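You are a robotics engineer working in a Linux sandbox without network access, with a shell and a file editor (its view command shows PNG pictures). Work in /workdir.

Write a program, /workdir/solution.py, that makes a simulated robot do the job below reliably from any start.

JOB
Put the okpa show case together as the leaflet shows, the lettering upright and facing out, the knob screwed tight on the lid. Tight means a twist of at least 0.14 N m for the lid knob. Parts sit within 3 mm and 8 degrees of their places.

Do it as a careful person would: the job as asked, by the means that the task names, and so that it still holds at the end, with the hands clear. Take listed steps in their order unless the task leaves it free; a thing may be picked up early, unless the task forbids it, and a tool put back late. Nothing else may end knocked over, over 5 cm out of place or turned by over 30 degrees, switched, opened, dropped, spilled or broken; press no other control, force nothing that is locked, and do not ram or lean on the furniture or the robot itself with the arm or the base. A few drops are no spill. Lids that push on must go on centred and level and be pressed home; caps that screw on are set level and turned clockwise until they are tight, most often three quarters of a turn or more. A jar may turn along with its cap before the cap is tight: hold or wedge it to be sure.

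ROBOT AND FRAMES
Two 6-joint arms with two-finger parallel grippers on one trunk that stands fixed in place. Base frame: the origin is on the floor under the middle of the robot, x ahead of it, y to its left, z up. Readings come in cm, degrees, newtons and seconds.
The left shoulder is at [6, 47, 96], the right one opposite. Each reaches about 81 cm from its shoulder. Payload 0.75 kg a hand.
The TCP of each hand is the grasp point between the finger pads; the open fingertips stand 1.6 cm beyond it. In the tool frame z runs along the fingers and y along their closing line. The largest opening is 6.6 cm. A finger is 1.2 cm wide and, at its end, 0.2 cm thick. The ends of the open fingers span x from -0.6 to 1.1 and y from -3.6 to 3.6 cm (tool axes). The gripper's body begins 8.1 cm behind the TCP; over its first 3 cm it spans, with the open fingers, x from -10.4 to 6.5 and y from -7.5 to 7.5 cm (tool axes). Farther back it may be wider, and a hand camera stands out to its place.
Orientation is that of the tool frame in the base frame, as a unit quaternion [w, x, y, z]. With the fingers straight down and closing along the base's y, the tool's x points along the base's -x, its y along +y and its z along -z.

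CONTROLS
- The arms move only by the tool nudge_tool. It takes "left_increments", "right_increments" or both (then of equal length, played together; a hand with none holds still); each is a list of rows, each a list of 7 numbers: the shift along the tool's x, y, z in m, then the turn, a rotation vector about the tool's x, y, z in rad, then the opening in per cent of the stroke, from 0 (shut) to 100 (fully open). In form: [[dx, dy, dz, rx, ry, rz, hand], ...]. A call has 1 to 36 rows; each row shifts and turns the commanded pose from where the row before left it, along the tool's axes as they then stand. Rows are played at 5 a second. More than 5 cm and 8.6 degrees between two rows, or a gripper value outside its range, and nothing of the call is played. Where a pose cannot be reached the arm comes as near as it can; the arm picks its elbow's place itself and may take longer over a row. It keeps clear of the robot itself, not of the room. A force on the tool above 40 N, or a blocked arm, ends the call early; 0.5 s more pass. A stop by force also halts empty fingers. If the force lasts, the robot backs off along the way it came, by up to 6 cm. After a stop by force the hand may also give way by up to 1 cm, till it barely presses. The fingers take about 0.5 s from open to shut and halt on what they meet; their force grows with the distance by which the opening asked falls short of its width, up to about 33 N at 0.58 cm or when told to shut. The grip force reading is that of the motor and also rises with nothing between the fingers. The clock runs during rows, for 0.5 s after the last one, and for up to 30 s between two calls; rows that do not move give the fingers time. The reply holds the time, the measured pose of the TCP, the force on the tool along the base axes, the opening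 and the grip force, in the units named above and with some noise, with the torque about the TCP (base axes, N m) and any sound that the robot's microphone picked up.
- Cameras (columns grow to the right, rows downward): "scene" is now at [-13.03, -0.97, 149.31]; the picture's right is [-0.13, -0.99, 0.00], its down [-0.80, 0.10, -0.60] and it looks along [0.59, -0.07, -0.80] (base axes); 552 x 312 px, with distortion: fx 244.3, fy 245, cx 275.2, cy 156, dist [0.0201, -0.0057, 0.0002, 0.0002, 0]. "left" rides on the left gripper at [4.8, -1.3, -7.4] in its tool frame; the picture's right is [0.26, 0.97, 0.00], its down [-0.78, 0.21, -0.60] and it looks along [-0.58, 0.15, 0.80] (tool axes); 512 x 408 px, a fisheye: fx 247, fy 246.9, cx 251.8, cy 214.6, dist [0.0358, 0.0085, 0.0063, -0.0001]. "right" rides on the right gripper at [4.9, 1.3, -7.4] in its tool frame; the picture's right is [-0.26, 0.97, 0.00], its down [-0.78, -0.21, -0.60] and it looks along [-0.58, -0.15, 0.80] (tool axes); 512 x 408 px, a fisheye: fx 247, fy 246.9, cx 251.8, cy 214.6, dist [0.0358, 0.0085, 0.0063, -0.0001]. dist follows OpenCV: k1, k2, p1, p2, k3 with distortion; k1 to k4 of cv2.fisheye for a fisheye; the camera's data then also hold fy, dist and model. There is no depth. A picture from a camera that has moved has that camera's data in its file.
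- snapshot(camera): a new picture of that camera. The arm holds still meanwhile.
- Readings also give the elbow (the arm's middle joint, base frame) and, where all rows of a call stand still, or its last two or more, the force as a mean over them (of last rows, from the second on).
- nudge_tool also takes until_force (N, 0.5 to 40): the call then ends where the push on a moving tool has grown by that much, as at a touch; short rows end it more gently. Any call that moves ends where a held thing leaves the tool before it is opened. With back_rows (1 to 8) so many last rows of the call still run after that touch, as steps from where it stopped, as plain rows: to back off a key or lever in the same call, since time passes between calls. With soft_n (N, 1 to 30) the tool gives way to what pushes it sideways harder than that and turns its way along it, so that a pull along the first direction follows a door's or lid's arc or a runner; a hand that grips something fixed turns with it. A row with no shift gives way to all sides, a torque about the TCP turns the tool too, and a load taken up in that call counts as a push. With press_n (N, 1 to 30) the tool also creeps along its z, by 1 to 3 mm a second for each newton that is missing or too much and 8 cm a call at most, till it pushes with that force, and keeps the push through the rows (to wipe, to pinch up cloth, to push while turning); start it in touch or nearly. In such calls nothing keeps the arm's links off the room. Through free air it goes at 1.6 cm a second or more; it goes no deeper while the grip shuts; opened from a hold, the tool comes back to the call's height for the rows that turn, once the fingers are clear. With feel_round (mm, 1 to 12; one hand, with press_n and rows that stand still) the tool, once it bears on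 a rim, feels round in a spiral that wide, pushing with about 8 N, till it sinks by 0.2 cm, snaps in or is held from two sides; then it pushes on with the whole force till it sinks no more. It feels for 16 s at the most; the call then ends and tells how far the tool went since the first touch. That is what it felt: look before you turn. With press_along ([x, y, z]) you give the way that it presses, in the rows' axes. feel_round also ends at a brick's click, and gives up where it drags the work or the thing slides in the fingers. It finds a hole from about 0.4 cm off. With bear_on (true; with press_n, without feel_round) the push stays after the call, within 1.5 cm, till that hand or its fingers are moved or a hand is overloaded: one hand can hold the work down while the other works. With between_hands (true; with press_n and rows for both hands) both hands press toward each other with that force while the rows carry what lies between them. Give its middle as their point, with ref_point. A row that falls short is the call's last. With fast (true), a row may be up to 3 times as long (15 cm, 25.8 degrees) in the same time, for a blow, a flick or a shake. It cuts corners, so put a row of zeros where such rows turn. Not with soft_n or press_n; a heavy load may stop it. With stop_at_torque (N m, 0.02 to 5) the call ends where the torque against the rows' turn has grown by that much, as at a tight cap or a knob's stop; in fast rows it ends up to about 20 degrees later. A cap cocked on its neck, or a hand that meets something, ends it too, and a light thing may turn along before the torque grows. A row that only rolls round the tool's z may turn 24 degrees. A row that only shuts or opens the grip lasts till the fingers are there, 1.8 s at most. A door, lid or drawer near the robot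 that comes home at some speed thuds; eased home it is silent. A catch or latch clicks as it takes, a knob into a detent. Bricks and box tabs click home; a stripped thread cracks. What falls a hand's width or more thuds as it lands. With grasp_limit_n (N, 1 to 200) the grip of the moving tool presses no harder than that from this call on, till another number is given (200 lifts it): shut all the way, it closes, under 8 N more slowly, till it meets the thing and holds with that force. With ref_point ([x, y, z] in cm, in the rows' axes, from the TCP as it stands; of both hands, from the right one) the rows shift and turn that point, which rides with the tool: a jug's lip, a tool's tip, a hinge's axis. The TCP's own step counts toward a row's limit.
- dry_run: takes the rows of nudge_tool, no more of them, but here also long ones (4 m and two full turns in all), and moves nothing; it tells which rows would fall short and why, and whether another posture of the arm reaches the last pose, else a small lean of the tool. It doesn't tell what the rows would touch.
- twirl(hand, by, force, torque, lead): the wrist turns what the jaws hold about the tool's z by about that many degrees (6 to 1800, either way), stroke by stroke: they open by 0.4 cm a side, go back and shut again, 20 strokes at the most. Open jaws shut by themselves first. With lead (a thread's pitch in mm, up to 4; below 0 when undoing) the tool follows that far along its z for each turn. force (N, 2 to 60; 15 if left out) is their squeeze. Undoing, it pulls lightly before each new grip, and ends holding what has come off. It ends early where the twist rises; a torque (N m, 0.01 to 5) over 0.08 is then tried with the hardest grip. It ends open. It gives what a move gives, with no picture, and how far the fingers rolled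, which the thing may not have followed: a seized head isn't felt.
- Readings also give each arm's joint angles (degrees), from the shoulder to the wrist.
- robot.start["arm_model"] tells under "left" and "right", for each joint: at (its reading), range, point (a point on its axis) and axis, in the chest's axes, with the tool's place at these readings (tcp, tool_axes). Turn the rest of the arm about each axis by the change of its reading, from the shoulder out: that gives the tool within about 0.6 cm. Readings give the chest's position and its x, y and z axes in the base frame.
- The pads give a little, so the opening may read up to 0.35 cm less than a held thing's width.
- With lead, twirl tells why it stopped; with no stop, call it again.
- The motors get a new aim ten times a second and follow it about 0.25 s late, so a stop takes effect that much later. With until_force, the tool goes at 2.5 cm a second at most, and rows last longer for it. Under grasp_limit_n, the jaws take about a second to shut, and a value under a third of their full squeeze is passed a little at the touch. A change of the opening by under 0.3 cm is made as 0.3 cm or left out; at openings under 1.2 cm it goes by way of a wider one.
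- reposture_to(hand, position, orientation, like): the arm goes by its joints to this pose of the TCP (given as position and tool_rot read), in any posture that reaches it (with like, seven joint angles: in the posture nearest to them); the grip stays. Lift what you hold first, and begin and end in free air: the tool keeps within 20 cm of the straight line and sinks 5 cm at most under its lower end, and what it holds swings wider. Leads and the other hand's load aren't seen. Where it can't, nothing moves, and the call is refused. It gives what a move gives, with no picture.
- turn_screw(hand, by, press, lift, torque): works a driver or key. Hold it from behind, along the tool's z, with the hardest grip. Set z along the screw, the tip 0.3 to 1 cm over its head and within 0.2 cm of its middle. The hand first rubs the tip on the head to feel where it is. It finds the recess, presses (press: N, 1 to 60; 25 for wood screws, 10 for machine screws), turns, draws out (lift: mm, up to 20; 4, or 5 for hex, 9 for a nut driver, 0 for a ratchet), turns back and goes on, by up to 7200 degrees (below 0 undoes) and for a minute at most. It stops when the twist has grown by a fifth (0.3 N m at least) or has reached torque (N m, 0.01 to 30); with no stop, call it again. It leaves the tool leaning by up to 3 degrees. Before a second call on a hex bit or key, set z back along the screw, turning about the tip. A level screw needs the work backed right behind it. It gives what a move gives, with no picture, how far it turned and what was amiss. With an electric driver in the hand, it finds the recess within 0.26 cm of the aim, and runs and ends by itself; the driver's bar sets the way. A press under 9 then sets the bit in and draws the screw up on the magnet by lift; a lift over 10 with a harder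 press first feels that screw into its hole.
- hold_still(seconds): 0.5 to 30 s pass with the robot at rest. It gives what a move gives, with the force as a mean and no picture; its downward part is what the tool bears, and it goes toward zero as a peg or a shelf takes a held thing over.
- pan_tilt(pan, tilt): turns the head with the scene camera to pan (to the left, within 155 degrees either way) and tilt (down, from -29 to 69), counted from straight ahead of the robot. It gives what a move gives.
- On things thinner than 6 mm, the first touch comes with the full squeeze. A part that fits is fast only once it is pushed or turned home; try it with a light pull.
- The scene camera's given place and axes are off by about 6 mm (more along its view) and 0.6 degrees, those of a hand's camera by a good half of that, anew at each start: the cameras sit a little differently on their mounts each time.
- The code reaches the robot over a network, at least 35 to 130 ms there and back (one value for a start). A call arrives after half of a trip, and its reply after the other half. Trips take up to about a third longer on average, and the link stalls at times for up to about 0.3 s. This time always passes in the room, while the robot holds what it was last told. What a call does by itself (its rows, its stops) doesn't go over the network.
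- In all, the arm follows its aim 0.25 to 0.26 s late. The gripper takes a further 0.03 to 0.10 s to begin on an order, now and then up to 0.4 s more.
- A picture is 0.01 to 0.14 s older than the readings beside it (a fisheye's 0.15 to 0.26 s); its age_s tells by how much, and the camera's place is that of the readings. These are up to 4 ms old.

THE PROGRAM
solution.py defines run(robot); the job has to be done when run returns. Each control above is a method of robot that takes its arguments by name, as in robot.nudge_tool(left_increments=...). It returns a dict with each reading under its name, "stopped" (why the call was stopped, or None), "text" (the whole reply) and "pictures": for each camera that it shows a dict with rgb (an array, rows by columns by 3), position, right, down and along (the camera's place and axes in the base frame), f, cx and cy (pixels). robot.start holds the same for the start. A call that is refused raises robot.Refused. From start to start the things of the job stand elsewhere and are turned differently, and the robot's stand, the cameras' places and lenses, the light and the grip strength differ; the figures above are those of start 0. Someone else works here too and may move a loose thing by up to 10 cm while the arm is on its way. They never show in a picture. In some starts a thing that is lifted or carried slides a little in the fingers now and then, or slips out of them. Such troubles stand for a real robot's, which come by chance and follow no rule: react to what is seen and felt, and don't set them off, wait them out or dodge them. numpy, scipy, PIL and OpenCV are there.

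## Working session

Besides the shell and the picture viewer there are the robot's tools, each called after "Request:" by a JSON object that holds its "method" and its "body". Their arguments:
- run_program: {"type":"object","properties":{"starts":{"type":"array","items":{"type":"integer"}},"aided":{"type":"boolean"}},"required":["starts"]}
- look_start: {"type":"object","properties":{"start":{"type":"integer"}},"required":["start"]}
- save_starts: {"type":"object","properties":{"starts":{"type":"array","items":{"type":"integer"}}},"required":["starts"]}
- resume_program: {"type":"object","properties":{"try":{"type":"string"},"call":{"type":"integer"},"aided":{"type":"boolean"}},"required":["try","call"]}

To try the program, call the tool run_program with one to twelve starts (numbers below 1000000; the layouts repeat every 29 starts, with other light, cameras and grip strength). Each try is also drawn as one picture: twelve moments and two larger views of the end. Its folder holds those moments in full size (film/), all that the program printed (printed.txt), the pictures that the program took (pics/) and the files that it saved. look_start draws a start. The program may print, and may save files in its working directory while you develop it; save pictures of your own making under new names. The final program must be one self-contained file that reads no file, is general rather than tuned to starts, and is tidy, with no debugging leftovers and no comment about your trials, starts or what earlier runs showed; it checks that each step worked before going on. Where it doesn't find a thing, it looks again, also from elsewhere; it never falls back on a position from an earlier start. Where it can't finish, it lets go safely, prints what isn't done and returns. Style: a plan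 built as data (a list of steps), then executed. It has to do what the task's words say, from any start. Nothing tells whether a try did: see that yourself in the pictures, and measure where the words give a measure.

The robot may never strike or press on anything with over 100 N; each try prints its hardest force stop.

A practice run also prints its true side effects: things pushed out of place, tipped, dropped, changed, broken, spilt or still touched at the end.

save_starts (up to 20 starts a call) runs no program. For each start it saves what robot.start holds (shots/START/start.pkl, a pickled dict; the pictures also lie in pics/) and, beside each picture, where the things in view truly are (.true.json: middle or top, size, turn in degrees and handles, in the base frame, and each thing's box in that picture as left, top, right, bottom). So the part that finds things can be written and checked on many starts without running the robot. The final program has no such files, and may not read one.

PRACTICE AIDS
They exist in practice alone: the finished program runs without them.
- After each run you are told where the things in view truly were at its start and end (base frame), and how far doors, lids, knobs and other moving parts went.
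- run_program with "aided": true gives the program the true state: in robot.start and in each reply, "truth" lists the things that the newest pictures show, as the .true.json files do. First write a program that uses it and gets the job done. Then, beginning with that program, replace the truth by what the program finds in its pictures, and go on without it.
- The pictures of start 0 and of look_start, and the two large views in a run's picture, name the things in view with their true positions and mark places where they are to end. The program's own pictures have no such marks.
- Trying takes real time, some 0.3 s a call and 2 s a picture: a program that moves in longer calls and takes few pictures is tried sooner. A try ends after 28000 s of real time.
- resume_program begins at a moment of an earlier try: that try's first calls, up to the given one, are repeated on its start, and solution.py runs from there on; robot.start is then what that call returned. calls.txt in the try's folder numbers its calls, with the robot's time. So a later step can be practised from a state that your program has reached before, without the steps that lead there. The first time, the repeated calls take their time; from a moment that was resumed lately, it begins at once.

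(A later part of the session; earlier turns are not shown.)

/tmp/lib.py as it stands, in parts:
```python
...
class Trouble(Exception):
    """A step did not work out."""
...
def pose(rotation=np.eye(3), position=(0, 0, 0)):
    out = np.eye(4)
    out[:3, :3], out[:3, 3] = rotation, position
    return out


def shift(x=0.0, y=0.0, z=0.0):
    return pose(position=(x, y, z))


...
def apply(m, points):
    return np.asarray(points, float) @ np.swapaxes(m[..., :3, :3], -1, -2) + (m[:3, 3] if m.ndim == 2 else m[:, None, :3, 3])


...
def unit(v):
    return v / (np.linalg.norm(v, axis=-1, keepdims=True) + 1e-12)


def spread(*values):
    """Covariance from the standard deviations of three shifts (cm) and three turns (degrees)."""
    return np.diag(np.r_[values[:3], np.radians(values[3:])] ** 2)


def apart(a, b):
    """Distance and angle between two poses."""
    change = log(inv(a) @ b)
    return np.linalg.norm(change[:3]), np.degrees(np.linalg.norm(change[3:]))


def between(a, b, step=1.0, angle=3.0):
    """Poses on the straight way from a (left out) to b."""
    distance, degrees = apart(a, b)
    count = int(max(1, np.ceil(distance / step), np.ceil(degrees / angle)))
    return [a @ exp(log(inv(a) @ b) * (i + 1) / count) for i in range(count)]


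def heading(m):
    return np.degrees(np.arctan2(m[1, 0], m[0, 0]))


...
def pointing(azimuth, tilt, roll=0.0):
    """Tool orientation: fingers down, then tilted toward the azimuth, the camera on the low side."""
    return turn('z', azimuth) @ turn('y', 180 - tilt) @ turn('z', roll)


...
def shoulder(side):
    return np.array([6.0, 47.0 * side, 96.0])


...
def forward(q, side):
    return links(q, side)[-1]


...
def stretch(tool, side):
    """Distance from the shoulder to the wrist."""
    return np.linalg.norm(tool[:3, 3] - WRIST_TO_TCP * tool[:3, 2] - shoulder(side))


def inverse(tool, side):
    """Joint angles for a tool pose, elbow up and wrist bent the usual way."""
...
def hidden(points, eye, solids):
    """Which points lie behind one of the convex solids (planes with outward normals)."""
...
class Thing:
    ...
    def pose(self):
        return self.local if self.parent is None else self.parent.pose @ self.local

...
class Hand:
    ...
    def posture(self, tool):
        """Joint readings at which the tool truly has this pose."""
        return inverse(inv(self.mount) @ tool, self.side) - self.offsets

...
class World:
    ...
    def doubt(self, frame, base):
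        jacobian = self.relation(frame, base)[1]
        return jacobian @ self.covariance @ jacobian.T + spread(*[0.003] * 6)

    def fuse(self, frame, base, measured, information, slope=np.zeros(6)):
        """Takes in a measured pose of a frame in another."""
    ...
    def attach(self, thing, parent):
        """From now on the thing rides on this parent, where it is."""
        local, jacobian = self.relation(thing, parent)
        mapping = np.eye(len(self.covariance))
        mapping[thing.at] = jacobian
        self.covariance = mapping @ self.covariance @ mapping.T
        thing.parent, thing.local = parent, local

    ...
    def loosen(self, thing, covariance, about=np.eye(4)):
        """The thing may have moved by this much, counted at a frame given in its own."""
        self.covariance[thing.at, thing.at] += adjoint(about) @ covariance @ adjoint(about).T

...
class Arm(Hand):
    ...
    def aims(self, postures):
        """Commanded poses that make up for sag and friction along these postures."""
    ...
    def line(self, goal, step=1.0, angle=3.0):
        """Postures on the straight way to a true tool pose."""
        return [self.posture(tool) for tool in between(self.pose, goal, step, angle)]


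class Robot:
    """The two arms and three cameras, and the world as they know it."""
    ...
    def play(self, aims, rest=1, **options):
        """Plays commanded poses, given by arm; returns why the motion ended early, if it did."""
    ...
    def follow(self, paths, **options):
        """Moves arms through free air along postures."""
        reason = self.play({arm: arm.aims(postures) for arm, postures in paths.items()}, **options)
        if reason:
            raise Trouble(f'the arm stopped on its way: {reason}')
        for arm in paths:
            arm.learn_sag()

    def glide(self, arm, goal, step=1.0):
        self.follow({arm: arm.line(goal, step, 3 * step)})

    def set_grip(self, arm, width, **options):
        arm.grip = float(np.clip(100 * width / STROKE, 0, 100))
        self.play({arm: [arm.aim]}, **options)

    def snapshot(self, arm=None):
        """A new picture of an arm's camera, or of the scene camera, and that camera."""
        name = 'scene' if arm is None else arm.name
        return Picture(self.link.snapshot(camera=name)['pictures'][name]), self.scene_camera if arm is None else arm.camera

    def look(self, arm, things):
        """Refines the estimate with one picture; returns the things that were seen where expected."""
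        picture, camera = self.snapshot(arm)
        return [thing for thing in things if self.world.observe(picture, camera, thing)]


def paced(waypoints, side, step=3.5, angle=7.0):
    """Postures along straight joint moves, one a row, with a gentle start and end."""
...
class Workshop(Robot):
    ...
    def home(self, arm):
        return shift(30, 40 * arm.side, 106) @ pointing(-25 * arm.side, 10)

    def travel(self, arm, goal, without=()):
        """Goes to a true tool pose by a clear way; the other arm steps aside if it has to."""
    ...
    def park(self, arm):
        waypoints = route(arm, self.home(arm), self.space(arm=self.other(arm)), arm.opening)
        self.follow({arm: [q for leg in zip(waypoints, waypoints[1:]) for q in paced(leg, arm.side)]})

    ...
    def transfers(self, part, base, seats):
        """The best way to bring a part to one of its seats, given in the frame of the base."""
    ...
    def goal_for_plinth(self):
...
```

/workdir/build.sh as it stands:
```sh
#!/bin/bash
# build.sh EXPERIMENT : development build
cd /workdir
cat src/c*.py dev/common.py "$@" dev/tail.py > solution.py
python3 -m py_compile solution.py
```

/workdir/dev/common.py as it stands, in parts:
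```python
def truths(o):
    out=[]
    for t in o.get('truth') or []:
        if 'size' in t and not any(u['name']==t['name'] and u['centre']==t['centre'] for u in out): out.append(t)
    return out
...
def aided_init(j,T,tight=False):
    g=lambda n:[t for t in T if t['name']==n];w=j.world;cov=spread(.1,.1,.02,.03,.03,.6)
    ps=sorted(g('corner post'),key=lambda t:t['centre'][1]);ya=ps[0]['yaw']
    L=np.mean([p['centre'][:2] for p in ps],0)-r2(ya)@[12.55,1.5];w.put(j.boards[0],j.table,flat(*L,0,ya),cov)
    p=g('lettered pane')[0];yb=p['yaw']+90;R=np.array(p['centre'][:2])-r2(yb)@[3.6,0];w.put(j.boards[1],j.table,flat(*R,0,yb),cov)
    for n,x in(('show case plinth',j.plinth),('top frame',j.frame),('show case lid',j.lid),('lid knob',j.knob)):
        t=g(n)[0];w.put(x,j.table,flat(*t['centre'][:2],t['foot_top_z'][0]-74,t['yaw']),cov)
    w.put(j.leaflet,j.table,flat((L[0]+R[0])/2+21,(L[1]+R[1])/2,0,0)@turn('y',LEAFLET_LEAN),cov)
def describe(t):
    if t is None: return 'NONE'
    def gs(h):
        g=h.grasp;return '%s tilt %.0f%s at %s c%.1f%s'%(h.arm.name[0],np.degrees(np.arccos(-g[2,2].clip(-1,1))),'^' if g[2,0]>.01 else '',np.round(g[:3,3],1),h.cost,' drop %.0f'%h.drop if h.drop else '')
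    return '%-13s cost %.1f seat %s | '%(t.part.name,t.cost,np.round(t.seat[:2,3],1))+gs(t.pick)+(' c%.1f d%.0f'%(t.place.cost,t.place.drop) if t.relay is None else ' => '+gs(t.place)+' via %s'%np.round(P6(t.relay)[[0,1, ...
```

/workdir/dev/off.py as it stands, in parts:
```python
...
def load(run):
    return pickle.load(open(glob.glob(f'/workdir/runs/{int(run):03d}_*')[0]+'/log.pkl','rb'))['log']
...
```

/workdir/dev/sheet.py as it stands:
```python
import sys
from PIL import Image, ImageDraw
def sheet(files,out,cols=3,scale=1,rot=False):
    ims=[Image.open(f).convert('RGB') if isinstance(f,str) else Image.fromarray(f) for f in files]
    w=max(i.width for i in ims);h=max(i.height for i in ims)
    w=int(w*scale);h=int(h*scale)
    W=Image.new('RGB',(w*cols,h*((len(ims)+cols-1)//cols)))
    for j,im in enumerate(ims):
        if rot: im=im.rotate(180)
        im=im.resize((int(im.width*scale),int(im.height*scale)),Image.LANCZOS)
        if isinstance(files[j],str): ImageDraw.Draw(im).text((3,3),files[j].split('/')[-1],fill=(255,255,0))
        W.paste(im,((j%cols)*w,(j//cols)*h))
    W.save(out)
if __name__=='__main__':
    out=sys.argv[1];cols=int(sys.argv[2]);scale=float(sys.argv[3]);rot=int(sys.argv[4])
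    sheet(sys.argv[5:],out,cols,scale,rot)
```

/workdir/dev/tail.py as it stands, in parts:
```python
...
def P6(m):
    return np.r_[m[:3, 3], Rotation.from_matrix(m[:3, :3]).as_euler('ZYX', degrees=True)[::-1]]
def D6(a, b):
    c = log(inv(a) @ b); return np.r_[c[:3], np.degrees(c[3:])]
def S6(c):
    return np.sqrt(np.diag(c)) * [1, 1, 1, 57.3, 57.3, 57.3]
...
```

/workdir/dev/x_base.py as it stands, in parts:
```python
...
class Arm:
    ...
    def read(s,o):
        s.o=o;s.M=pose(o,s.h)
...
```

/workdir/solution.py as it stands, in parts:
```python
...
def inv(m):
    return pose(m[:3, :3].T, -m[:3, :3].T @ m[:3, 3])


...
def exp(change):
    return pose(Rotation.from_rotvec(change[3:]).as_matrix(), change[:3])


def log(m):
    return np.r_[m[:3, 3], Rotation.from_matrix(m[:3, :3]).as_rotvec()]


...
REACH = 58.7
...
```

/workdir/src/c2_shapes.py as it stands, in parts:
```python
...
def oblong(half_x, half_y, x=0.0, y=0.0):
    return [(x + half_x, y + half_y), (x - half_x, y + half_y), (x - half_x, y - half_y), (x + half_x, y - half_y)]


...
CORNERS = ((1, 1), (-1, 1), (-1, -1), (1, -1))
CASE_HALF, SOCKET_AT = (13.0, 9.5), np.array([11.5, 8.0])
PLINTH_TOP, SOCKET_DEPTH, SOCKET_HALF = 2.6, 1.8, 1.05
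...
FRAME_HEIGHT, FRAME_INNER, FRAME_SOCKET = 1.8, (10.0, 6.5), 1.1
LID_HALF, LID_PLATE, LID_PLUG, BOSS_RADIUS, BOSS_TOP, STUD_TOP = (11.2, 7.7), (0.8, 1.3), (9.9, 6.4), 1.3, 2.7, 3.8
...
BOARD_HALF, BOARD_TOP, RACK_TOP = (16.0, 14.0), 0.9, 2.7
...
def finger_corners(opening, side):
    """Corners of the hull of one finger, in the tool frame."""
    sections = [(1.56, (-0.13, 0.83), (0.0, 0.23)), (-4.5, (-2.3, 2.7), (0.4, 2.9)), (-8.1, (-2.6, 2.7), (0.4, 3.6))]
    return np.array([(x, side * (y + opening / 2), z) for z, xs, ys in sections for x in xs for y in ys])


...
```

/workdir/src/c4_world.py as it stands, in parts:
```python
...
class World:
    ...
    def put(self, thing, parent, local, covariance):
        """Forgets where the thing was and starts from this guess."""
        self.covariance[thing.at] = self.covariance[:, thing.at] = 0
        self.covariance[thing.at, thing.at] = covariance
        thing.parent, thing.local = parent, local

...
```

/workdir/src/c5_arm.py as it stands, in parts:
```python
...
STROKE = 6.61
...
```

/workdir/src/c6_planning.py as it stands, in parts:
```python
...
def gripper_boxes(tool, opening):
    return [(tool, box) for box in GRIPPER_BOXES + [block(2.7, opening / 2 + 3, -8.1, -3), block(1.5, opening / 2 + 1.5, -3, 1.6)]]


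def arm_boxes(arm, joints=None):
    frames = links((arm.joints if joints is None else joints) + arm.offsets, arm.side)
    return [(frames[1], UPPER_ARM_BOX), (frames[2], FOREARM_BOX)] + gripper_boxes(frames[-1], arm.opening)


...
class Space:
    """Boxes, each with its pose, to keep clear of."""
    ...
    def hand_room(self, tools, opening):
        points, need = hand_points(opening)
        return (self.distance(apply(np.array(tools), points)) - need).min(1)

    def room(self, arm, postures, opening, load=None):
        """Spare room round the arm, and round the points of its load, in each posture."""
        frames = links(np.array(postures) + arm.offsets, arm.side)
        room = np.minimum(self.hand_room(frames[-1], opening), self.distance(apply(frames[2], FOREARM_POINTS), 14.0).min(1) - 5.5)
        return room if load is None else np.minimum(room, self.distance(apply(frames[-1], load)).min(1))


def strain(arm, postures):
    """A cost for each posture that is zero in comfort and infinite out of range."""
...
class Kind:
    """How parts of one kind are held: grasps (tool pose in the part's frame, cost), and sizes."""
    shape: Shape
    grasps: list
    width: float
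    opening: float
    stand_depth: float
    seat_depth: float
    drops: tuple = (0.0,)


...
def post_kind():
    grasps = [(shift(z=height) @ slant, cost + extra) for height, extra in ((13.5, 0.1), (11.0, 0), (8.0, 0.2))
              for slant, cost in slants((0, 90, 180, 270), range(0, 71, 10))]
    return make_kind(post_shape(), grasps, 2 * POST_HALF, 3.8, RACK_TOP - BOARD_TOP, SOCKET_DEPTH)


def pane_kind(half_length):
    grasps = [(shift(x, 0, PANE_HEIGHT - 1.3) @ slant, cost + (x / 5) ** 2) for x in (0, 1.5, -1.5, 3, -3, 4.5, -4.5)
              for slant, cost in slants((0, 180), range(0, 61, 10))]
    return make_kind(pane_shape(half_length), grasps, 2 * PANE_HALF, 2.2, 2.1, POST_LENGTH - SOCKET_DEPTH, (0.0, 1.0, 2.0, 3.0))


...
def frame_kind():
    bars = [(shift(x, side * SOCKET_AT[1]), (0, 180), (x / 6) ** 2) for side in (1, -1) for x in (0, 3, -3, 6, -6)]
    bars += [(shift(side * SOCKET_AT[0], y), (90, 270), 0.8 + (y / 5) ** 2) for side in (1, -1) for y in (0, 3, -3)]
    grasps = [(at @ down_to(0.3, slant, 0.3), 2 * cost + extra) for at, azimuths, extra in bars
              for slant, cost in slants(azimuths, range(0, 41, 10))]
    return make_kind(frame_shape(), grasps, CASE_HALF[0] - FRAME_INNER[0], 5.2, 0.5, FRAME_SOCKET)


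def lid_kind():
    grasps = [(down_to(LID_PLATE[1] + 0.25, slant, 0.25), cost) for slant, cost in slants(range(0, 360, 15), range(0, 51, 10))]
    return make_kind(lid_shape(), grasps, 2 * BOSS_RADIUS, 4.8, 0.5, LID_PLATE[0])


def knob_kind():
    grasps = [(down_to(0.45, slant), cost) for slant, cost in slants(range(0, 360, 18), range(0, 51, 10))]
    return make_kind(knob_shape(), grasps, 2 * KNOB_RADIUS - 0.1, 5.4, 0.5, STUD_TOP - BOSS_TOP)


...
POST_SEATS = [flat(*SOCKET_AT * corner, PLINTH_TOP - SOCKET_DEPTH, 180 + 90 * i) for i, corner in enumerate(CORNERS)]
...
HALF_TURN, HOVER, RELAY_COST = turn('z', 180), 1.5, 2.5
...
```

```bash
cd /workdir; cat > src/c9_skills.py <<'E'
class Assembler(Workshop):
    """The skills: looking, fetching, handing over and setting in."""

    def regard(self, arm, *focus):
        """One picture, matched first to the large things and then to those in focus; returns what was seen."""
        large = [thing for thing in (self.plinth, self.frame, *self.boards) if not isinstance(thing.parent, Arm)]
        return self.look(arm, large + [thing for thing in focus if thing not in large])

    def watch(self, arm, points, busy):
        """Brings an arm's camera to where it sees these points, clear of the other arm's coming tool poses."""
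        worker, points = self.other(arm), np.array(points)
        boxes = [box for tool in busy for box in arm_boxes(worker, worker.posture(tool))]
        spaces, target = (self.space(arm=worker), Space(boxes)), points.mean(0)
        solids = [planes for member in self.world.members if member is not arm for planes in member.solids()]
        fingers = [ConvexHull(finger_corners(STROKE, side)).equations for side in (1, -1)]
        toward = heading(pose(np.c_[target - shoulder(arm.side), Y, Z]))
        options = []
        for tool in [arm.pose] + [shift(*target) @ pointing(toward + swing, tilt) @ shift(2, 0, -distance)
                                  for swing in range(-80, 81, 20) for tilt in (15, 30, 45, 60, 72) for distance in (13, 18, 24, 31)]:
            cost = strain(arm, arm.posture(tool))[0] if stretch(tool, arm.side) < REACH else np.inf
            if np.isfinite(cost):
                eye, local = (tool @ arm.camera.local)[:3, 3], apply(inv(tool), points)
                ahead = unit(apply(inv(arm.camera.local), local))[:, 2] > np.cos(np.radians(44))
                seen = ahead & ~hidden(points, eye, solids) & ~hidden(local, arm.camera.local[:3, 3], fingers)
                options.append((0.3 * cost + np.linalg.norm(eye - target) / 20 + 3 * (1 - seen.mean()) + 0.15 * bool(options), tool))
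        arm.grip = 100.0
        for _, tool in sorted(options, key=lambda option: option[0]):
            if min(space.room(arm, [arm.posture(tool)], STROKE)[0] for space in spaces) > 3:
                if apart(tool, arm.pose)[0] > 0.5 or arm.opening < STROKE - 0.5:
                    self.travel(arm, tool)
                return

    def settle(self, arm, goal, tolerance=0.12):
        for _ in range(3):
            distance, angle = apart(arm.pose, goal)
            if distance < tolerance and angle < 8 * tolerance:
                break
            self.glide(arm, goal, 0.8)

    def grab(self, part, way, helper=None):
        """Goes to a part, looking as it nears, and shuts the fingers on it."""
        arm, kind = way.arm, part.kind
        arm.grip = 100 * kind.opening / STROKE
        self.travel(arm, part.pose @ way.grasp @ way.exit)
        self.regard(arm, part)
        self.glide(arm, part.pose @ way.grasp @ exp(0.35 * log(way.exit)))
        self.regard(arm, part)
        self.settle(arm, part.pose @ way.grasp, 0.15)
        print('  at grasp', D6(part.pose @ way.grasp, arm.pose), S6(self.world.doubt(arm, part)))  # DEV
        self.set_grip(arm, 0)
        if abs(arm.opening - kind.width + 0.1) > 0.28:
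            raise Trouble(f'the fingers shut to {arm.opening:.1f} cm on the {part.name}')
        self.world.attach(part, arm)
        self.world.loosen(part, spread(0.04, 0.3, 0.04, 2, 0.7, 2), inv(part.local))
        self.world.fuse(arm, part, way.grasp, np.diag([0, 0.03 ** -2, 0, 1, 0, 1] * np.r_[1, 1, 1, [np.radians(kind.give) ** -2] * 3]))
        arm.held = part

    def lift(self, arm, height, step=0.5):
        self.glide(arm, shift(z=height) @ arm.pose, step)

    def fetch(self, part, way):
        self.grab(part, way)
        self.lift(way.arm, part.kind.stand_depth + 1)
        self.world.loosen(part, spread(0.03, 0.01, 0.05, part.kind.give, 1, 0.3), inv(part.local))
        self.regard(way.arm, part)
        print('  in hand', D6(way.grasp, inv(part.local)), S6(self.world.doubt(way.arm, part)), way.arm.opening)  # DEV

    def tool_for(self, part, base, seat, height):
        return shift(z=height) @ base.pose @ seat @ inv(part.local)

    def misfit(self, part, base, seat):
        """Where the part is, counted from its seat: shifts in cm and turns in degrees."""
        change = log(inv(base.pose @ seat) @ part.pose)
        return np.r_[change[:3], np.degrees(change[3:])]

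    def press(self, arm, goal, step=0.4, **options):
        return self.play({arm: arm.aims(arm.line(goal, step, 2))}, **options)

    def insert(self, part, base, seat, way, guides, points):
        arm, depth = way.arm, part.kind.seat_depth
        helper = self.other(arm)
        self.travel(arm, self.tool_for(part, base, seat, depth + HOVER))
        self.watch(helper, apply(base.pose @ seat, points), [self.tool_for(part, base, seat, h) @ m for h in (0, depth / 2, depth) for m in (np.eye(4), way.exit)])
        self.world.loosen(part, spread(0.03, 0.01, 0.05, 0.3, 0.7, 0.3), inv(part.local))
        for height in (0.9, 0.4):
            self.regard(helper, *guides, part)
            self.regard(arm, *guides, part)
            print('  over', self.misfit(part, base, seat), S6(self.world.doubt(part, base)))  # DEV
            self.glide(arm, self.tool_for(part, base, seat, depth + height), 0.4)
        for height in sorted({depth - 0.7, max(depth - 3, way.drop - 0.4), way.drop - 0.4}, reverse=True):
            print('  at', self.misfit(part, base, seat), arm.force)  # DEV
            self.press(arm, self.tool_for(part, base, seat, height), 0.3 if height > depth - 1 else 0.6)
        print('  end', self.misfit(part, base, seat), arm.force)  # DEV

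    def let_go(self, part, base, seat, way):
        arm = way.arm
        self.set_grip(arm, part.kind.opening)
        arm.held, part.seat = None, seat
        self.world.put(part, base, seat, spread(0.06, 0.06, 0.15, 0.5, 0.5, 1))
        self.world.loosen(self.plinth, spread(0.15, 0.15, 0, 0, 0, 0.5))
        self.glide(arm, arm.pose @ way.exit)
        self.regard(self.other(arm), part)
        self.regard(arm, part)
        print('  left', self.misfit(part, base, seat), S6(self.world.doubt(part, base)))  # DEV

    def socket_grips(self):
        """For each arm a tool pose, in the plinth's frame, with the shut fingers' tip at the mouth of a socket."""
        space, options = self.space([self.plinth]), {}
        for arm, corner in itertools.product(self.arms, CORNERS):
            mouth = self.plinth.pose @ shift(*SOCKET_AT * corner, PLINTH_TOP)
            toward = heading(pose(np.c_[mouth[:3, 3] - shoulder(arm.side), Y, Z]))
            for tilt, swing in itertools.product(range(10, 41, 5), (0, -20, 20)):
                tool = shift(*mouth[:3, 3]) @ pointing(toward + swing, tilt) @ shift(-0.35, 0, -1.56)
                postures = [arm.posture(shift(z=height) @ tool) for height in (-1, 5)]
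                cost = strain(arm, postures).max() + (tilt / 25) ** 2 + abs(swing) / 100
                if stretch(shift(z=5) @ tool, arm.side) < REACH and space.room(arm, postures, 0).min() > 0:
                    options.setdefault(arm, []).append((cost, corner, tool))
        pairs = sorted(itertools.product(*[options.get(arm, []) for arm in self.arms]), key=lambda pair: pair[0][0] + pair[1][0])
        for (_, corner, left), (_, other, right) in pairs:
            if corner != other and Space(gripper_boxes(left, 0)).hand_room([right], 0)[0] > 3:
                return {self.left: inv(self.plinth.pose) @ left, self.right: inv(self.plinth.pose) @ right}
        raise Trouble('the plinth is out of reach')

    def draw_plinth(self, goal):
        plinth, grips = self.plinth, self.socket_grips()
        for arm, grip in grips.items():
            arm.grip = 0.0
            self.travel(arm, shift(z=5) @ plinth.pose @ grip)
            for height in (1.5, 0.6):
                self.regard(arm)
                self.glide(arm, shift(z=height) @ plinth.pose @ grip, 0.6)
            self.press(arm, plinth.pose @ grip @ shift(z=1.1))
        tools = {arm: arm.pose for arm in grips}
        tips = {arm: apply(inv(plinth.pose) @ arm.pose, [0.35, 0, 1]) for arm in grips}
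        self.play({arm: arm.aims([arm.posture(shift(*apply(at, tips[arm]) - apply(plinth.pose, tips[arm])) @ tools[arm])
                                  for at in between(plinth.pose, goal, 0.8, 2)]) for arm in grips})
        self.world.put(plinth, self.table, inv(self.table.pose) @ goal, RESTING)
        self.follow({arm: arm.line(shift(z=4) @ arm.pose @ shift(z=-2)) for arm in grips})
        for arm in grips:
            self.regard(arm)


E
python3 - <<'E'
s=open('/workdir/src/c6_planning.py').read()
s=s.replace("    seat_depth: float\n    drops","    seat_depth: float\n    give: float\n    drops")
s=s.replace("RACK_TOP - BOARD_TOP, SOCKET_DEPTH)","RACK_TOP - BOARD_TOP, SOCKET_DEPTH, 0.5)").replace("POST_LENGTH - SOCKET_DEPTH, (0.0","POST_LENGTH - SOCKET_DEPTH, 0.5, (0.0")
s=s.replace("5.2, 0.5, FRAME_SOCKET)","5.2, 0.5, FRAME_SOCKET, 2.0)").replace("4.8, 0.5, LID_PLATE[0])","4.8, 0.5, LID_PLATE[0], 3.0)").replace("STUD_TOP - BOSS_TOP)","STUD_TOP - BOSS_TOP, 10.0)")
open('/workdir/src/c6_planning.py','w').write(s)
s=open('/workdir/dev/tail.py').read()
s+='''
import sys, io, types
class _U(pickle.Unpickler):
    def find_class(s, m, n): return globals()[n] if m == 'sol' else super().find_class(m, n)
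def checkpoint(j):
    mod = sys.modules.setdefault('sol', types.ModuleType('sol'))
    for n, c in list(globals().items()):
        if isinstance(c, type) and c.__module__ in (__name__, 'sol'): c.__module__ = 'sol'; setattr(mod, n, c)
    link, j.link = j.link, None
    n = len(link.log) - 1 + getattr(j, 'base_call', 0)
    pickle.dump(j, open(f'state{n}.pkl', 'wb')); j.link = link
    print('CHECKPOINT', n)
def restore(link, blob, n):
    import base64, zlib
    j = _U(io.BytesIO(zlib.decompress(base64.b85decode(blob)))).load(); j.link = link; j.base_call = n
    return j
'''
open('/workdir/dev/tail.py','w').write(s)
E
cat > dev/e2.py <<'E'
def tr(link,name,near=None):
    T=[u for u in truths(link.last) if name in u['name']]
    if near is not None: T=sorted(T,key=lambda u:np.linalg.norm(np.array(u['centre'])-near))[:1]
    return [(u['centre'],u['yaw'],u['tilt'],u['foot_top_z']) for u in T]
def main(link):
    j=Assembler(link);L,R=j.arms;w=j.world
    for a in j.arms: j.follow({a:paced([a.joints,a.posture(at(a.pose[0,3],a.pose[1,3],106)),a.posture(j.home(a))],a.side)})
    o=link.snapshot(camera='scene');aided_init(j,truths(o));j.regard(None)
    for a in j.arms:
        j.regard(a);j.travel(a,at(38,22*a.side,100,-35*a.side,15));j.regard(a)
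    # leaflet and gripper pictures
    j.travel(R,at(52,-8,100,10,25));j.regard(R);j.park(R)
    for tl in (at(36,10,98,0,0),at(36,10,98,-90,0),at(36,10,98,90,0)):
        j.travel(L,tl);j.travel(R,at(34,-14,103,85,60));j.regard(L);j.regard(R)
    j.park(R);j.park(L)
    g=j.goal_for_plinth();j.draw_plinth(g);print('plinth',P6(g),P6(j.plinth.pose));checkpoint(j)
    far=lambda seats,side:sorted(seats,key=lambda s:-np.linalg.norm((g@s)[:3,3]-shoulder(side)))
    for seat in far(POST_SEATS,1):
        t=min([o for o in [j.transfers(p,j.plinth,[seat]) for p in j.posts if p.seat is None] if o],key=lambda o:o.cost);print(describe(t))
        j.fetch(t.part,t.pick)
        j.insert(t.part,j.plinth,seat,t.place,[],[(x,y,z) for x,y in oblong(1.3,1.3) for z in(2,4,10)])
        j.let_go(t.part,j.plinth,seat,t.place);print('  truth',tr(link,'post',t.part.pose[:3,3]),P6(t.part.pose));checkpoint(j)
E
./build.sh dev/e2.py
```

```text
(no output)
```

Request:
{"method": "run_program", "body": {"starts": [1], "aided": true}}

```text
start 1: the program ran to its end; ended at 248 s after 135 calls; force stops 0; side effects: none; picture: runs/009_start1/film.png
truly, at the start (base frame, cm): show case plinth middle [39.5, -6.9, 75.3], turned -180.0 degrees; corner post middle [55.3, 31.5, 82.6], turned 85.0 degrees; corner post middle [54.8, 25.5, 82.6], turned -95.0 degrees; corner post middle [54.2, 19.6, 82.6], turned 175.0 degrees; corner post middle [53.7, 13.6, 82.6], turned -5.0 degrees; top frame middle [36.4, 22.7, 75.8], turned -95.0 degrees; lettered pane middle [46.3, -36.5, 81.2], turned -93.0 degrees; short pane middle [50.0, -36.7, 81.2], turned -93.0 degrees; short pane middle [53.7, -36.9, 81.2], turned -93.0 degrees; long plain pane middle [57.4, -37.0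, 81.2], turned -93.0 degrees; show case lid middle [35.0, -35.9, 76.8], turned -93.0 degrees; lid knob middle [36.4, 22.2, 76.1], turned 85.0 degrees; post board middle [41.9, 22.2, 75.3], turned -95.0 degrees; pane board middle [42.8, -36.3, 75.5], turned -93.0 degrees; show case leaflet middle [76.4, 2.2, 87.3], turned -75.0 degrees
truly, at the end (base frame, cm): show case plinth middle [37.2, -6.2, 75.3], turned 180.0 degrees; corner post middle [49.0, 9.7, 76.8], turned 180.0 degrees; corner post middle [25.8, 1.9, 82.3], turned -90.0 degrees; corner post middle [54.2, 19.5, 82.6], turned 177.0 degrees; corner post middle [25.6, -14.1, 82.3], turned 0.0 degrees; top frame middle [36.4, 22.7, 75.8], turned -95.0 degrees; lettered pane middle [46.3, -36.5, 81.2], turned -93.0 degrees; short pane middle [50.0, -36.7, 81.2], turned -93.0 degrees; short pane middle [53.7, -36.9, 81.2], turned -93.0 degrees; long plain pane middle [57.4, -37.0, 81.2], turned -93.0 degrees; show case lid middle [35.0, -35.9, 76.8], turned -93.0 degrees; lid knob middle [36.4, 22.2, 76.1], turned 85.0 degrees; post board middle [41.9, 22.2, 75.3], turned -95.0 degrees
0.31 -0.03] [0.01 0.02 0.02 0.12 0.06 0.22]
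  at [-0.06  0.11  2.18  0.2   0.2   0.01] [0.3 0.5 0.6]
  at [-0.02 -0.03  1.18  0.19  0.25  0.26] [-0.4 -1.3  1.5]
  end [-0.03 -0.14 -0.14 -0.12  0.21  0.15] [0.1 1.5 4.4]
  left [-0.03  0.01 -0.16  0.04  0.03  0.07] [0.02 0.05 0.03 0.23 0.1  0.37]
  truth [([25.6, -14.1, 82.3], 0.0, 0, [74.6, 90.1])] [ 25.58 -14.17  74.68   0.03   0.04  -0.29]
CHECKPOINT 89
post          cost 0.7 seat [-11.5  -8. ] | l tilt 30 at [ 0.   0.  13.5] c0.0 c0.0 d0
  at grasp [ 0.04  0.03 -0.03  0.24 -0.19 -0.06] [0.16 0.06 0.12 0.26 0.21 0.43]
  in hand [-0.01  0.02  0.    0.28  0.31  0.01] [0.04 0.02 0.08 0.18 0.16 0.35] 1.95
  over [-0.22  0.3   3.95  0.35  0.5   0.34] [0.02 0.01 0.03 0.08 0.16 0.27]
  over [-0.01  0.05  2.25  0.37 -0.08  0.16] [0.02 0.01 0.02 0.06 0.13 0.22]
  at [-0.05 -0.17  2.54 -0.17 -0.07 -0.15] [-3.7  4.8 -0.8]
  at [-0.33  0.39  1.91  0.51  0.94 -0.03] [ 0.7 -1.8  7.2]
  end [-1.18  0.67  1.9   1.56  2.33 -0.17] [-1.2  1.  12.7]
   see 111 right camera post 0.32 60 False
   see 112 left camera pane board 0.67 6 False
   see 112 left camera post 0.22 52 False
  left [0. 0. 0. 0. 0. 0.] [0.06 0.06 0.15 0.5  0.5  1.  ]
  truth [([49.0, 9.7, 76.8], 180.0, 97, [74.9, 78.7])] [ 48.7    1.62  74.79   0.01  -0.   179.4 ]
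CHECKPOINT 112
post          cost 0.0 seat [11.5 -8. ] | l tilt 0 at [ 0.  0. 11.] c0.0 c0.0 d0
  at grasp [ 0.06  0.02  0.03  0.09  0.2  -0.04] [0.17 0.07 0.08 0.14 0.16 0.5 ]
  in hand [ 0.07 -0.02  0.06 -0.29  0.27  0.12] [0.03 0.01 0.06 0.08 0.08 0.29] 1.91
   see 124 right camera plinth 0.38 81 False
   see 124 right camera post board 0.24 33 False
   see 124 right camera pane board 0.34 24 False
  over [ 0.11  0.31  3.71  0.02 -0.27 -0.43] [0.02 0.02 0.03 0.08 0.09 0.22]
   see 127 right camera plinth 0.35 78 False
   see 127 right camera post board 0.20 27 False
   see 127 right camera pane board 0.00 0 False
  over [ 0.28  0.03  2.89  0.24 -0.48 -0.19] [0.02 0.02 0.03 0.07 0.07 0.18]
  at [-0.09  0.04  2.08  0.32  0.25 -0.05] [-0.2  1.5  0.8]
  at [ 0.04  0.02  1.14 -0.08 -0.15  0.31] [-0.6 -0.2  0.2]
  end [ 0.02 -0.01 -0.15 -0.23  0.01  0.24] [-0.3 -0.4  6.6]
   see 134 right camera plinth 0.38 80 False
   see 134 right camera post board 0.24 33 False
   see 134 right camera pane board 0.06 4 False
  left [ 0.01  0.05 -0.18 -0.09  0.11  0.8 ] [0.04 0.03 0.03 0.12 0.15 0.41]
  truth [([25.8, 1.9, 82.3], -90.0, 0, [74.6, 90.1])] [ 25.78   1.8   74.59  -0.09   0.1  -89.54]
CHECKPOINT 135
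```

```bash
cd /workdir; head -40 runs/009_start1/printed.txt; python3 dev/lv.py 9 3 1;  python3 dev/lv.py 9 3 0.9 -o 101 102 104 105 111 112
```

```text
   see 5 left camera pane board 1.00 9 False
   see 7 left camera post board 0.34 23 False
plinth [  36.65   -6.     74.06    0.      0.   -179.67] [ 37.18  -6.26  74.06   0.     0.01 179.61]
CHECKPOINT 43
post          cost 6.3 seat [-11.5   8. ] | l tilt 20 at [ 0.   0.  13.5] c0.0 => r tilt 70 at [0. 0. 8.] c0.3 via [  30.    9. -140.]
  at grasp [ 0.09  0.03 -0.02 -0.26 -0.19 -0.13] [0.12 0.08 0.17 0.23 0.22 0.51]
   see 51 left camera pane board 0.42 5 False
  in hand [ 0.09 -0.01  0.14  0.32  0.03  0.11] [0.04 0.02 0.16 0.17 0.14 0.41] 1.95
   see 55 left camera post 0.16 38 False
   see 56 right camera post 0.19 17 False
  over [  1.71   2.83   0.83  16.38  50.64 138.24] [0.08 0.17 0.06 0.72 0.32 0.52]
   see 58 left camera post 0.14 33 False
   see 59 right camera post 0.16 14 False
  over [  1.66   2.81   0.86  16.51  50.7  138.15] [0.08 0.17 0.05 0.71 0.32 0.52]
  at [  1.66   2.8    0.86  16.54  50.68 138.31] [-2.5 -1.1  0. ]
  at [  1.64   2.79   0.88  16.54  50.67 138.3 ] [-3.3 -2.4  1. ]
  end [  1.59   2.79   0.89  16.66  50.69 138.12] [ 7.1  4.2 -1.4]
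   see 65 left camera post 0.09 24 False
   see 66 right camera plinth 0.37 111 False
   see 66 right camera top frame 0.20 26 False
   see 66 right camera post board 0.26 21 False
   see 66 right camera post 0.27 25 False
  left [0. 0. 0. 0. 0. 0.] [0.06 0.06 0.15 0.5  0.5  1.  ]
  truth [([53.7, 13.6, 82.6], -5.0, 0, [74.9, 90.4])] [ 48.66 -14.34  74.82   0.02   0.01  89.69]
CHECKPOINT 66
post          cost 0.7 seat [11.5  8. ] | l tilt 30 at [ 0.   0.  13.5] c0.0 c0.0 d0
  at grasp [ 0.05 -0.09  0.06  0.08  0.23  0.39] [0.16 0.11 0.12 0.26 0.2  0.47]
  in hand [0.01 0.02 0.1  0.56 0.44 0.25] [0.04 0.02 0.08 0.19 0.16 0.34] 1.91
  over [ 0.2  -0.24  3.87 -0.67 -0.26 -0.09] [0.01 0.02 0.02 0.14 0.08 0.29]
  over [ 0.13  0.02  2.73 -0.16 -0.31 -0.03] [0.01 0.02 0.02 0.12 0.06 0.22]
  at [-0.06  0.11  2.18  0.2   0.2   0.01] [0.3 0.5 0.6]
  at [-0.02 -0.03  1.18  0.19  0.25  0.26] [-0.4 -1.3  1.5]
  end [-0.03 -0.14 -0.14 -0.12  0.21  0.15] [0.1 1.5 4.4]
  left [-0.03  0.01 -0.16  0.04  0.03  0.07] [0.02 0.05 0.03 0.23 0.1  0.37]
  truth [([25.6, -14.1, 82.3], 0.0, 0, [74.6, 90.1])] [ 25.58 -14.17  74.68   0.03   0.04  -0.29]
CHECKPOINT 89
post          cost 0.7 seat [-11.5  -8. ] | l tilt 30 at [ 0.   0.  13.5] c0.0 c0.0 d0
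  at grasp [ 0.04  0.03 -0.03  0.24 -0.19 -0.06] [0.16 0.06 0.12 0.26 0.21 0.43]
  in hand [-0.01  0.02  0.    0.28  0.31  0.01] [0.04 0.02 0.08 0.18 0.16 0.35] 1.95
  over [-0.22  0.3   3.95  0.35  0.5   0.34] [0.02 0.01 0.03 0.08 0.16 0.27]
[(3, 's'), (4, 's'), (5, 'l'), (7, 'l'), (8, 'r'), (10, 'r'), (12, 'r'), (16, 'l'), (17, 'r'), (20, 'l'), (21, 'r'), (24, 'l'), (25, 'r'), (29, 'l'), (31, 'l'), (35, 'r'), (37, 'r'), (42, 'l'), (43, 'r'), (45, 'l'), (47, 'l'), (51, 'l'), (55, 'l'), (56, 'r'), (58, 'l'), (59, 'r'), (65, 'l'), (66, 'r'), (69, 'l'), (71, 'l'), (75, 'l'), (78, 'r'), (79, 'l'), (81, 'r'), (82, 'l'), (88, 'r'), (89, 'l'), (91, 'l'), (93, 'l'), (97, 'l'), (101, 'r'), (102, 'l'), (104, 'r'), (105, 'l'), (111, 'r'), (112, 'l'), (114, 'l'), (116, 'l'), (120, 'l'), (124, 'r'), (125, 'l'), (127, 'r'), (128, 'l'), (134, 'r'), (135, 'l')]
```

View /workdir/pics/a.png

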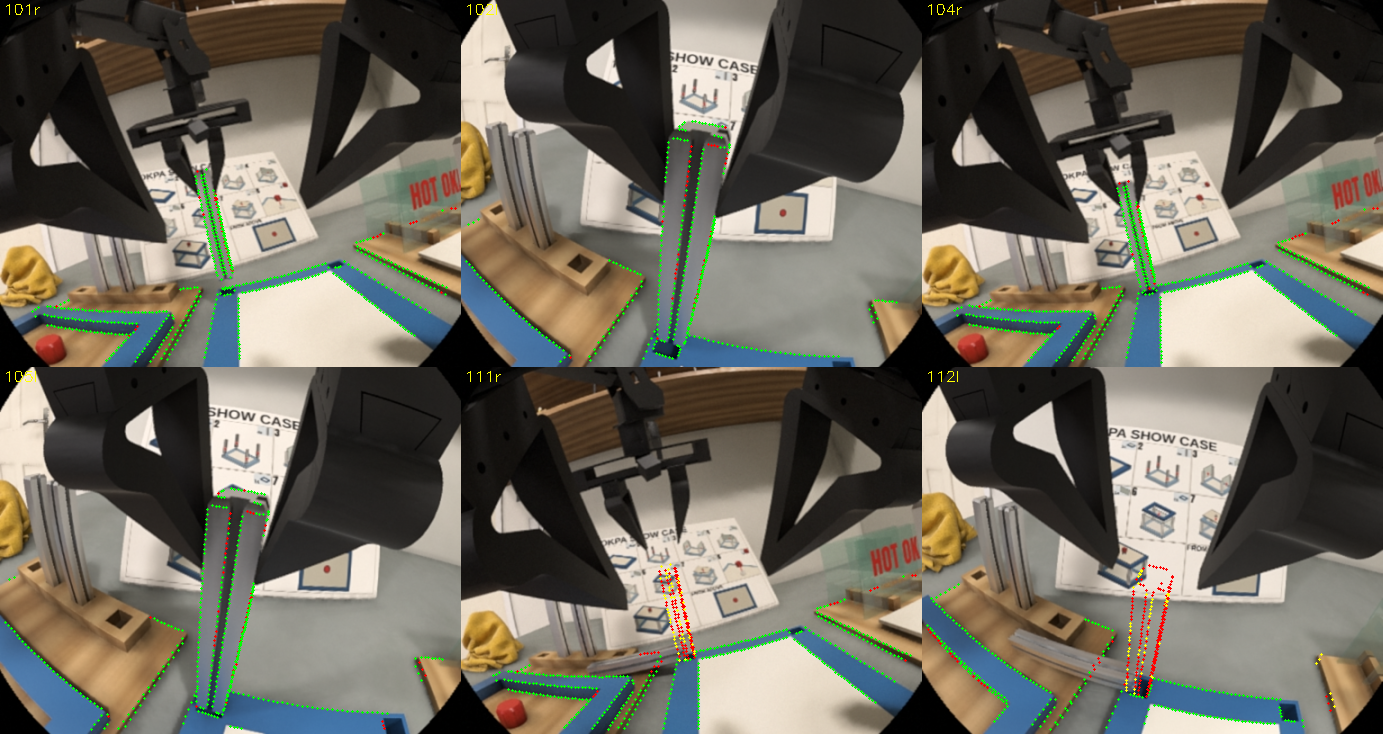

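```bash
cd /workdir; cat > dev/e3.py <<'E'
def main(link):
    j=Robot(link);L,R=j.arms
    for a in j.arms: j.follow({a:paced([a.joints,a.posture(at(a.pose[0,3],a.pose[1,3],106)),a.posture(at(45,14*a.side,92,-20*a.side,30))],a.side)})
    q0={a:inverse(a.aim,a.side) for a in j.arms};out=[]
    def go(d,rest=0):
        j.play({a:[forward(q0[a]+d,a.side)] for a in j.arms},rest=rest)
        out.append((d.copy(),[inverse(a.read,a.side)-q0[a] for a in j.arms]))
    for k in range(6): go(np.zeros(6))
    ramp=np.r_[np.arange(1,13),np.arange(11,-13,-1),np.arange(-11,1)]/12
    for ax,amp in((0,1.2),(1,1.8),(2,1.8),(4,1.2)):
        for v in ramp: go(np.eye(6)[ax]*v*amp)
    pickle.dump(out,open('out.pkl','wb'))
E
./build.sh dev/e3.py; python3 dev/lv.py 9 2 1.3 12 17:130,0,430,240 21:130,0,430,240 25:130,0,430,240
```

```text
(no output)
```

Request:
{"method": "run_program", "body": {"starts": [1,3]}}

```text
start 1: the program ran to its end; ended at 162 s after 200 calls; force stops 0; side effects: none; picture: runs/010_start1/film.png
truly, at the start (base frame, cm): show case plinth middle [39.5, -6.9, 75.3], turned -180.0 degrees; corner post middle [55.3, 31.5, 82.6], turned 85.0 degrees; corner post middle [54.8, 25.5, 82.6], turned -95.0 degrees; corner post middle [54.2, 19.6, 82.6], turned 175.0 degrees; corner post middle [53.7, 13.6, 82.6], turned -5.0 degrees; top frame middle [36.4, 22.7, 75.8], turned -95.0 degrees; lettered pane middle [46.3, -36.5, 81.2], turned -93.0 degrees; short pane middle [50.0, -36.7, 81.2], turned -93.0 degrees; short pane middle [53.7, -36.9, 81.2], turned -93.0 degrees; long plain pane middle [57.4, -37.0, 81.2], turned -93.0 degrees; show case lid middle [35.0, -35.9, 76.8], turned -93.0 degrees; lid knob middle [36.4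, 22.2, 76.1], turned 85.0 degrees; post board middle [41.9, 22.2, 75.3], turned -95.0 degrees; pane board middle [42.8, -36.3, 75.5], turned -93.0 degrees; show case leaflet middle [76.4, 2.2, 87.3], turned -75.0 degrees
truly, at the end (base frame, cm): show case plinth middle [39.5, -6.9, 75.3], turned -180.0 degrees; corner post middle [55.3, 31.5, 82.6], turned 85.0 degrees; corner post middle [54.8, 25.5, 82.6], turned -95.0 degrees; corner post middle [54.2, 19.6, 82.6], turned 175.0 degrees; corner post middle [53.7, 13.6, 82.6], turned -5.0 degrees; top frame middle [36.4, 22.7, 75.8], turned -95.0 degrees; lettered pane middle [46.3, -36.5, 81.2], turned -93.0 degrees; short pane middle [50.0, -36.7, 81.2], turned -93.0 degrees; short pane middle [53.7, -36.9, 81.2], turned -93.0 degrees; long plain pane middle [57.4, -37.0, 81.2], turned -93.0 degrees; show case lid middle [35.0, -35.9, 76.8], turned -93.0 degrees; lid knob middle [36.4, 22.2, 76.1], turned 85.0 degrees; post board middle [41.9, 22.2, 75.3], turned -95.0 degrees; pane board middle [42.8, -36.3, 75.5], turned -93.0 degrees; show case leaflet middle [76.4, 2.2, 87.3], turned -75.0 degrees

start 3: the program ran to its end; ended at 172 s after 200 calls; force stops 0; side effects: none; picture: runs/010_start3/film.png
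truly, at the start (base frame, cm): show case plinth middle [45.9, -9.6, 75.3], turned -176.0 degrees; corner post middle [55.2, 31.3, 82.6], turned 95.0 degrees; corner post middle [55.8, 25.3, 82.6], turned -85.0 degrees; corner post middle [56.3, 19.3, 82.6], turned -175.0 degrees; corner post middle [56.9, 13.3, 82.6], turned 5.0 degrees; top frame middle [38.3, 19.1, 75.8], turned -85.0 degrees; lettered pane middle [46.2, -37.4, 81.2], turned -94.0 degrees; short pane middle [49.9, -37.6, 81.2], turned -94.0 degrees; short pane middle [53.6, -37.9, 81.2], turned -94.0 degrees; long plain pane middle [57.3, -38.2, 81.2], turned -94.0 degrees; show case lid middle [34.8, -36.5, 76.8], turned -94.0 degrees; lid knob middle [50.8, 32.5, 76.1], turned 2.0 degrees; post board middle [43.8, 19.6, 75.3], turned -85.0 degrees; pane board middle [42.6, -37.1, 75.5], turned -94.0 degrees
truly, at the end (base frame, cm): show case plinth middle [45.9, -9.6, 75.3], turned -176.0 degrees; corner post middle [55.2, 31.3, 82.6], turned 95.0 degrees; corner post middle [55.8, 25.3, 82.6], turned -85.0 degrees; corner post middle [56.3, 19.3, 82.6], turned -175.0 degrees; corner post middle [56.9, 13.3, 82.6], turned 5.0 degrees; top frame middle [38.3, 19.1, 75.8], turned -85.0 degrees; lettered pane middle [46.2, -37.4, 81.2], turned -94.0 degrees; short pane middle [49.9, -37.6, 81.2], turned -94.0 degrees; short pane middle [53.6, -37.9, 81.2], turned -94.0 degrees; long plain pane middle [57.3, -38.2, 81.2], turned -94.0 degrees; show case lid middle [34.8, -36.5, 76.8], turned -94.0 degrees; lid knob middle [50.8, 32.5, 76.1], turned 2.0 degrees; post board middle [43.8, 19.6, 75.3], turned -85.0 degrees; pane board middle [42.6, -37.1, 75.5], turned -94.0 degrees; show case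 leaflet middle [77.3, -14.7, 87.3], turned -90.0 degrees; yellow t-shirt middle [60.0, 49.4, 77.5], its own corners (two of the hem, then the upper outer ends) [[59.5, 41.4, 74.2], [57.7, 48.9, 74.1], [69.8, 51.1, 74.1], [52.7, 43.4, 74.3]], the middle of its top edge [65.2, 58.6, 74.2], 17% lying open
```

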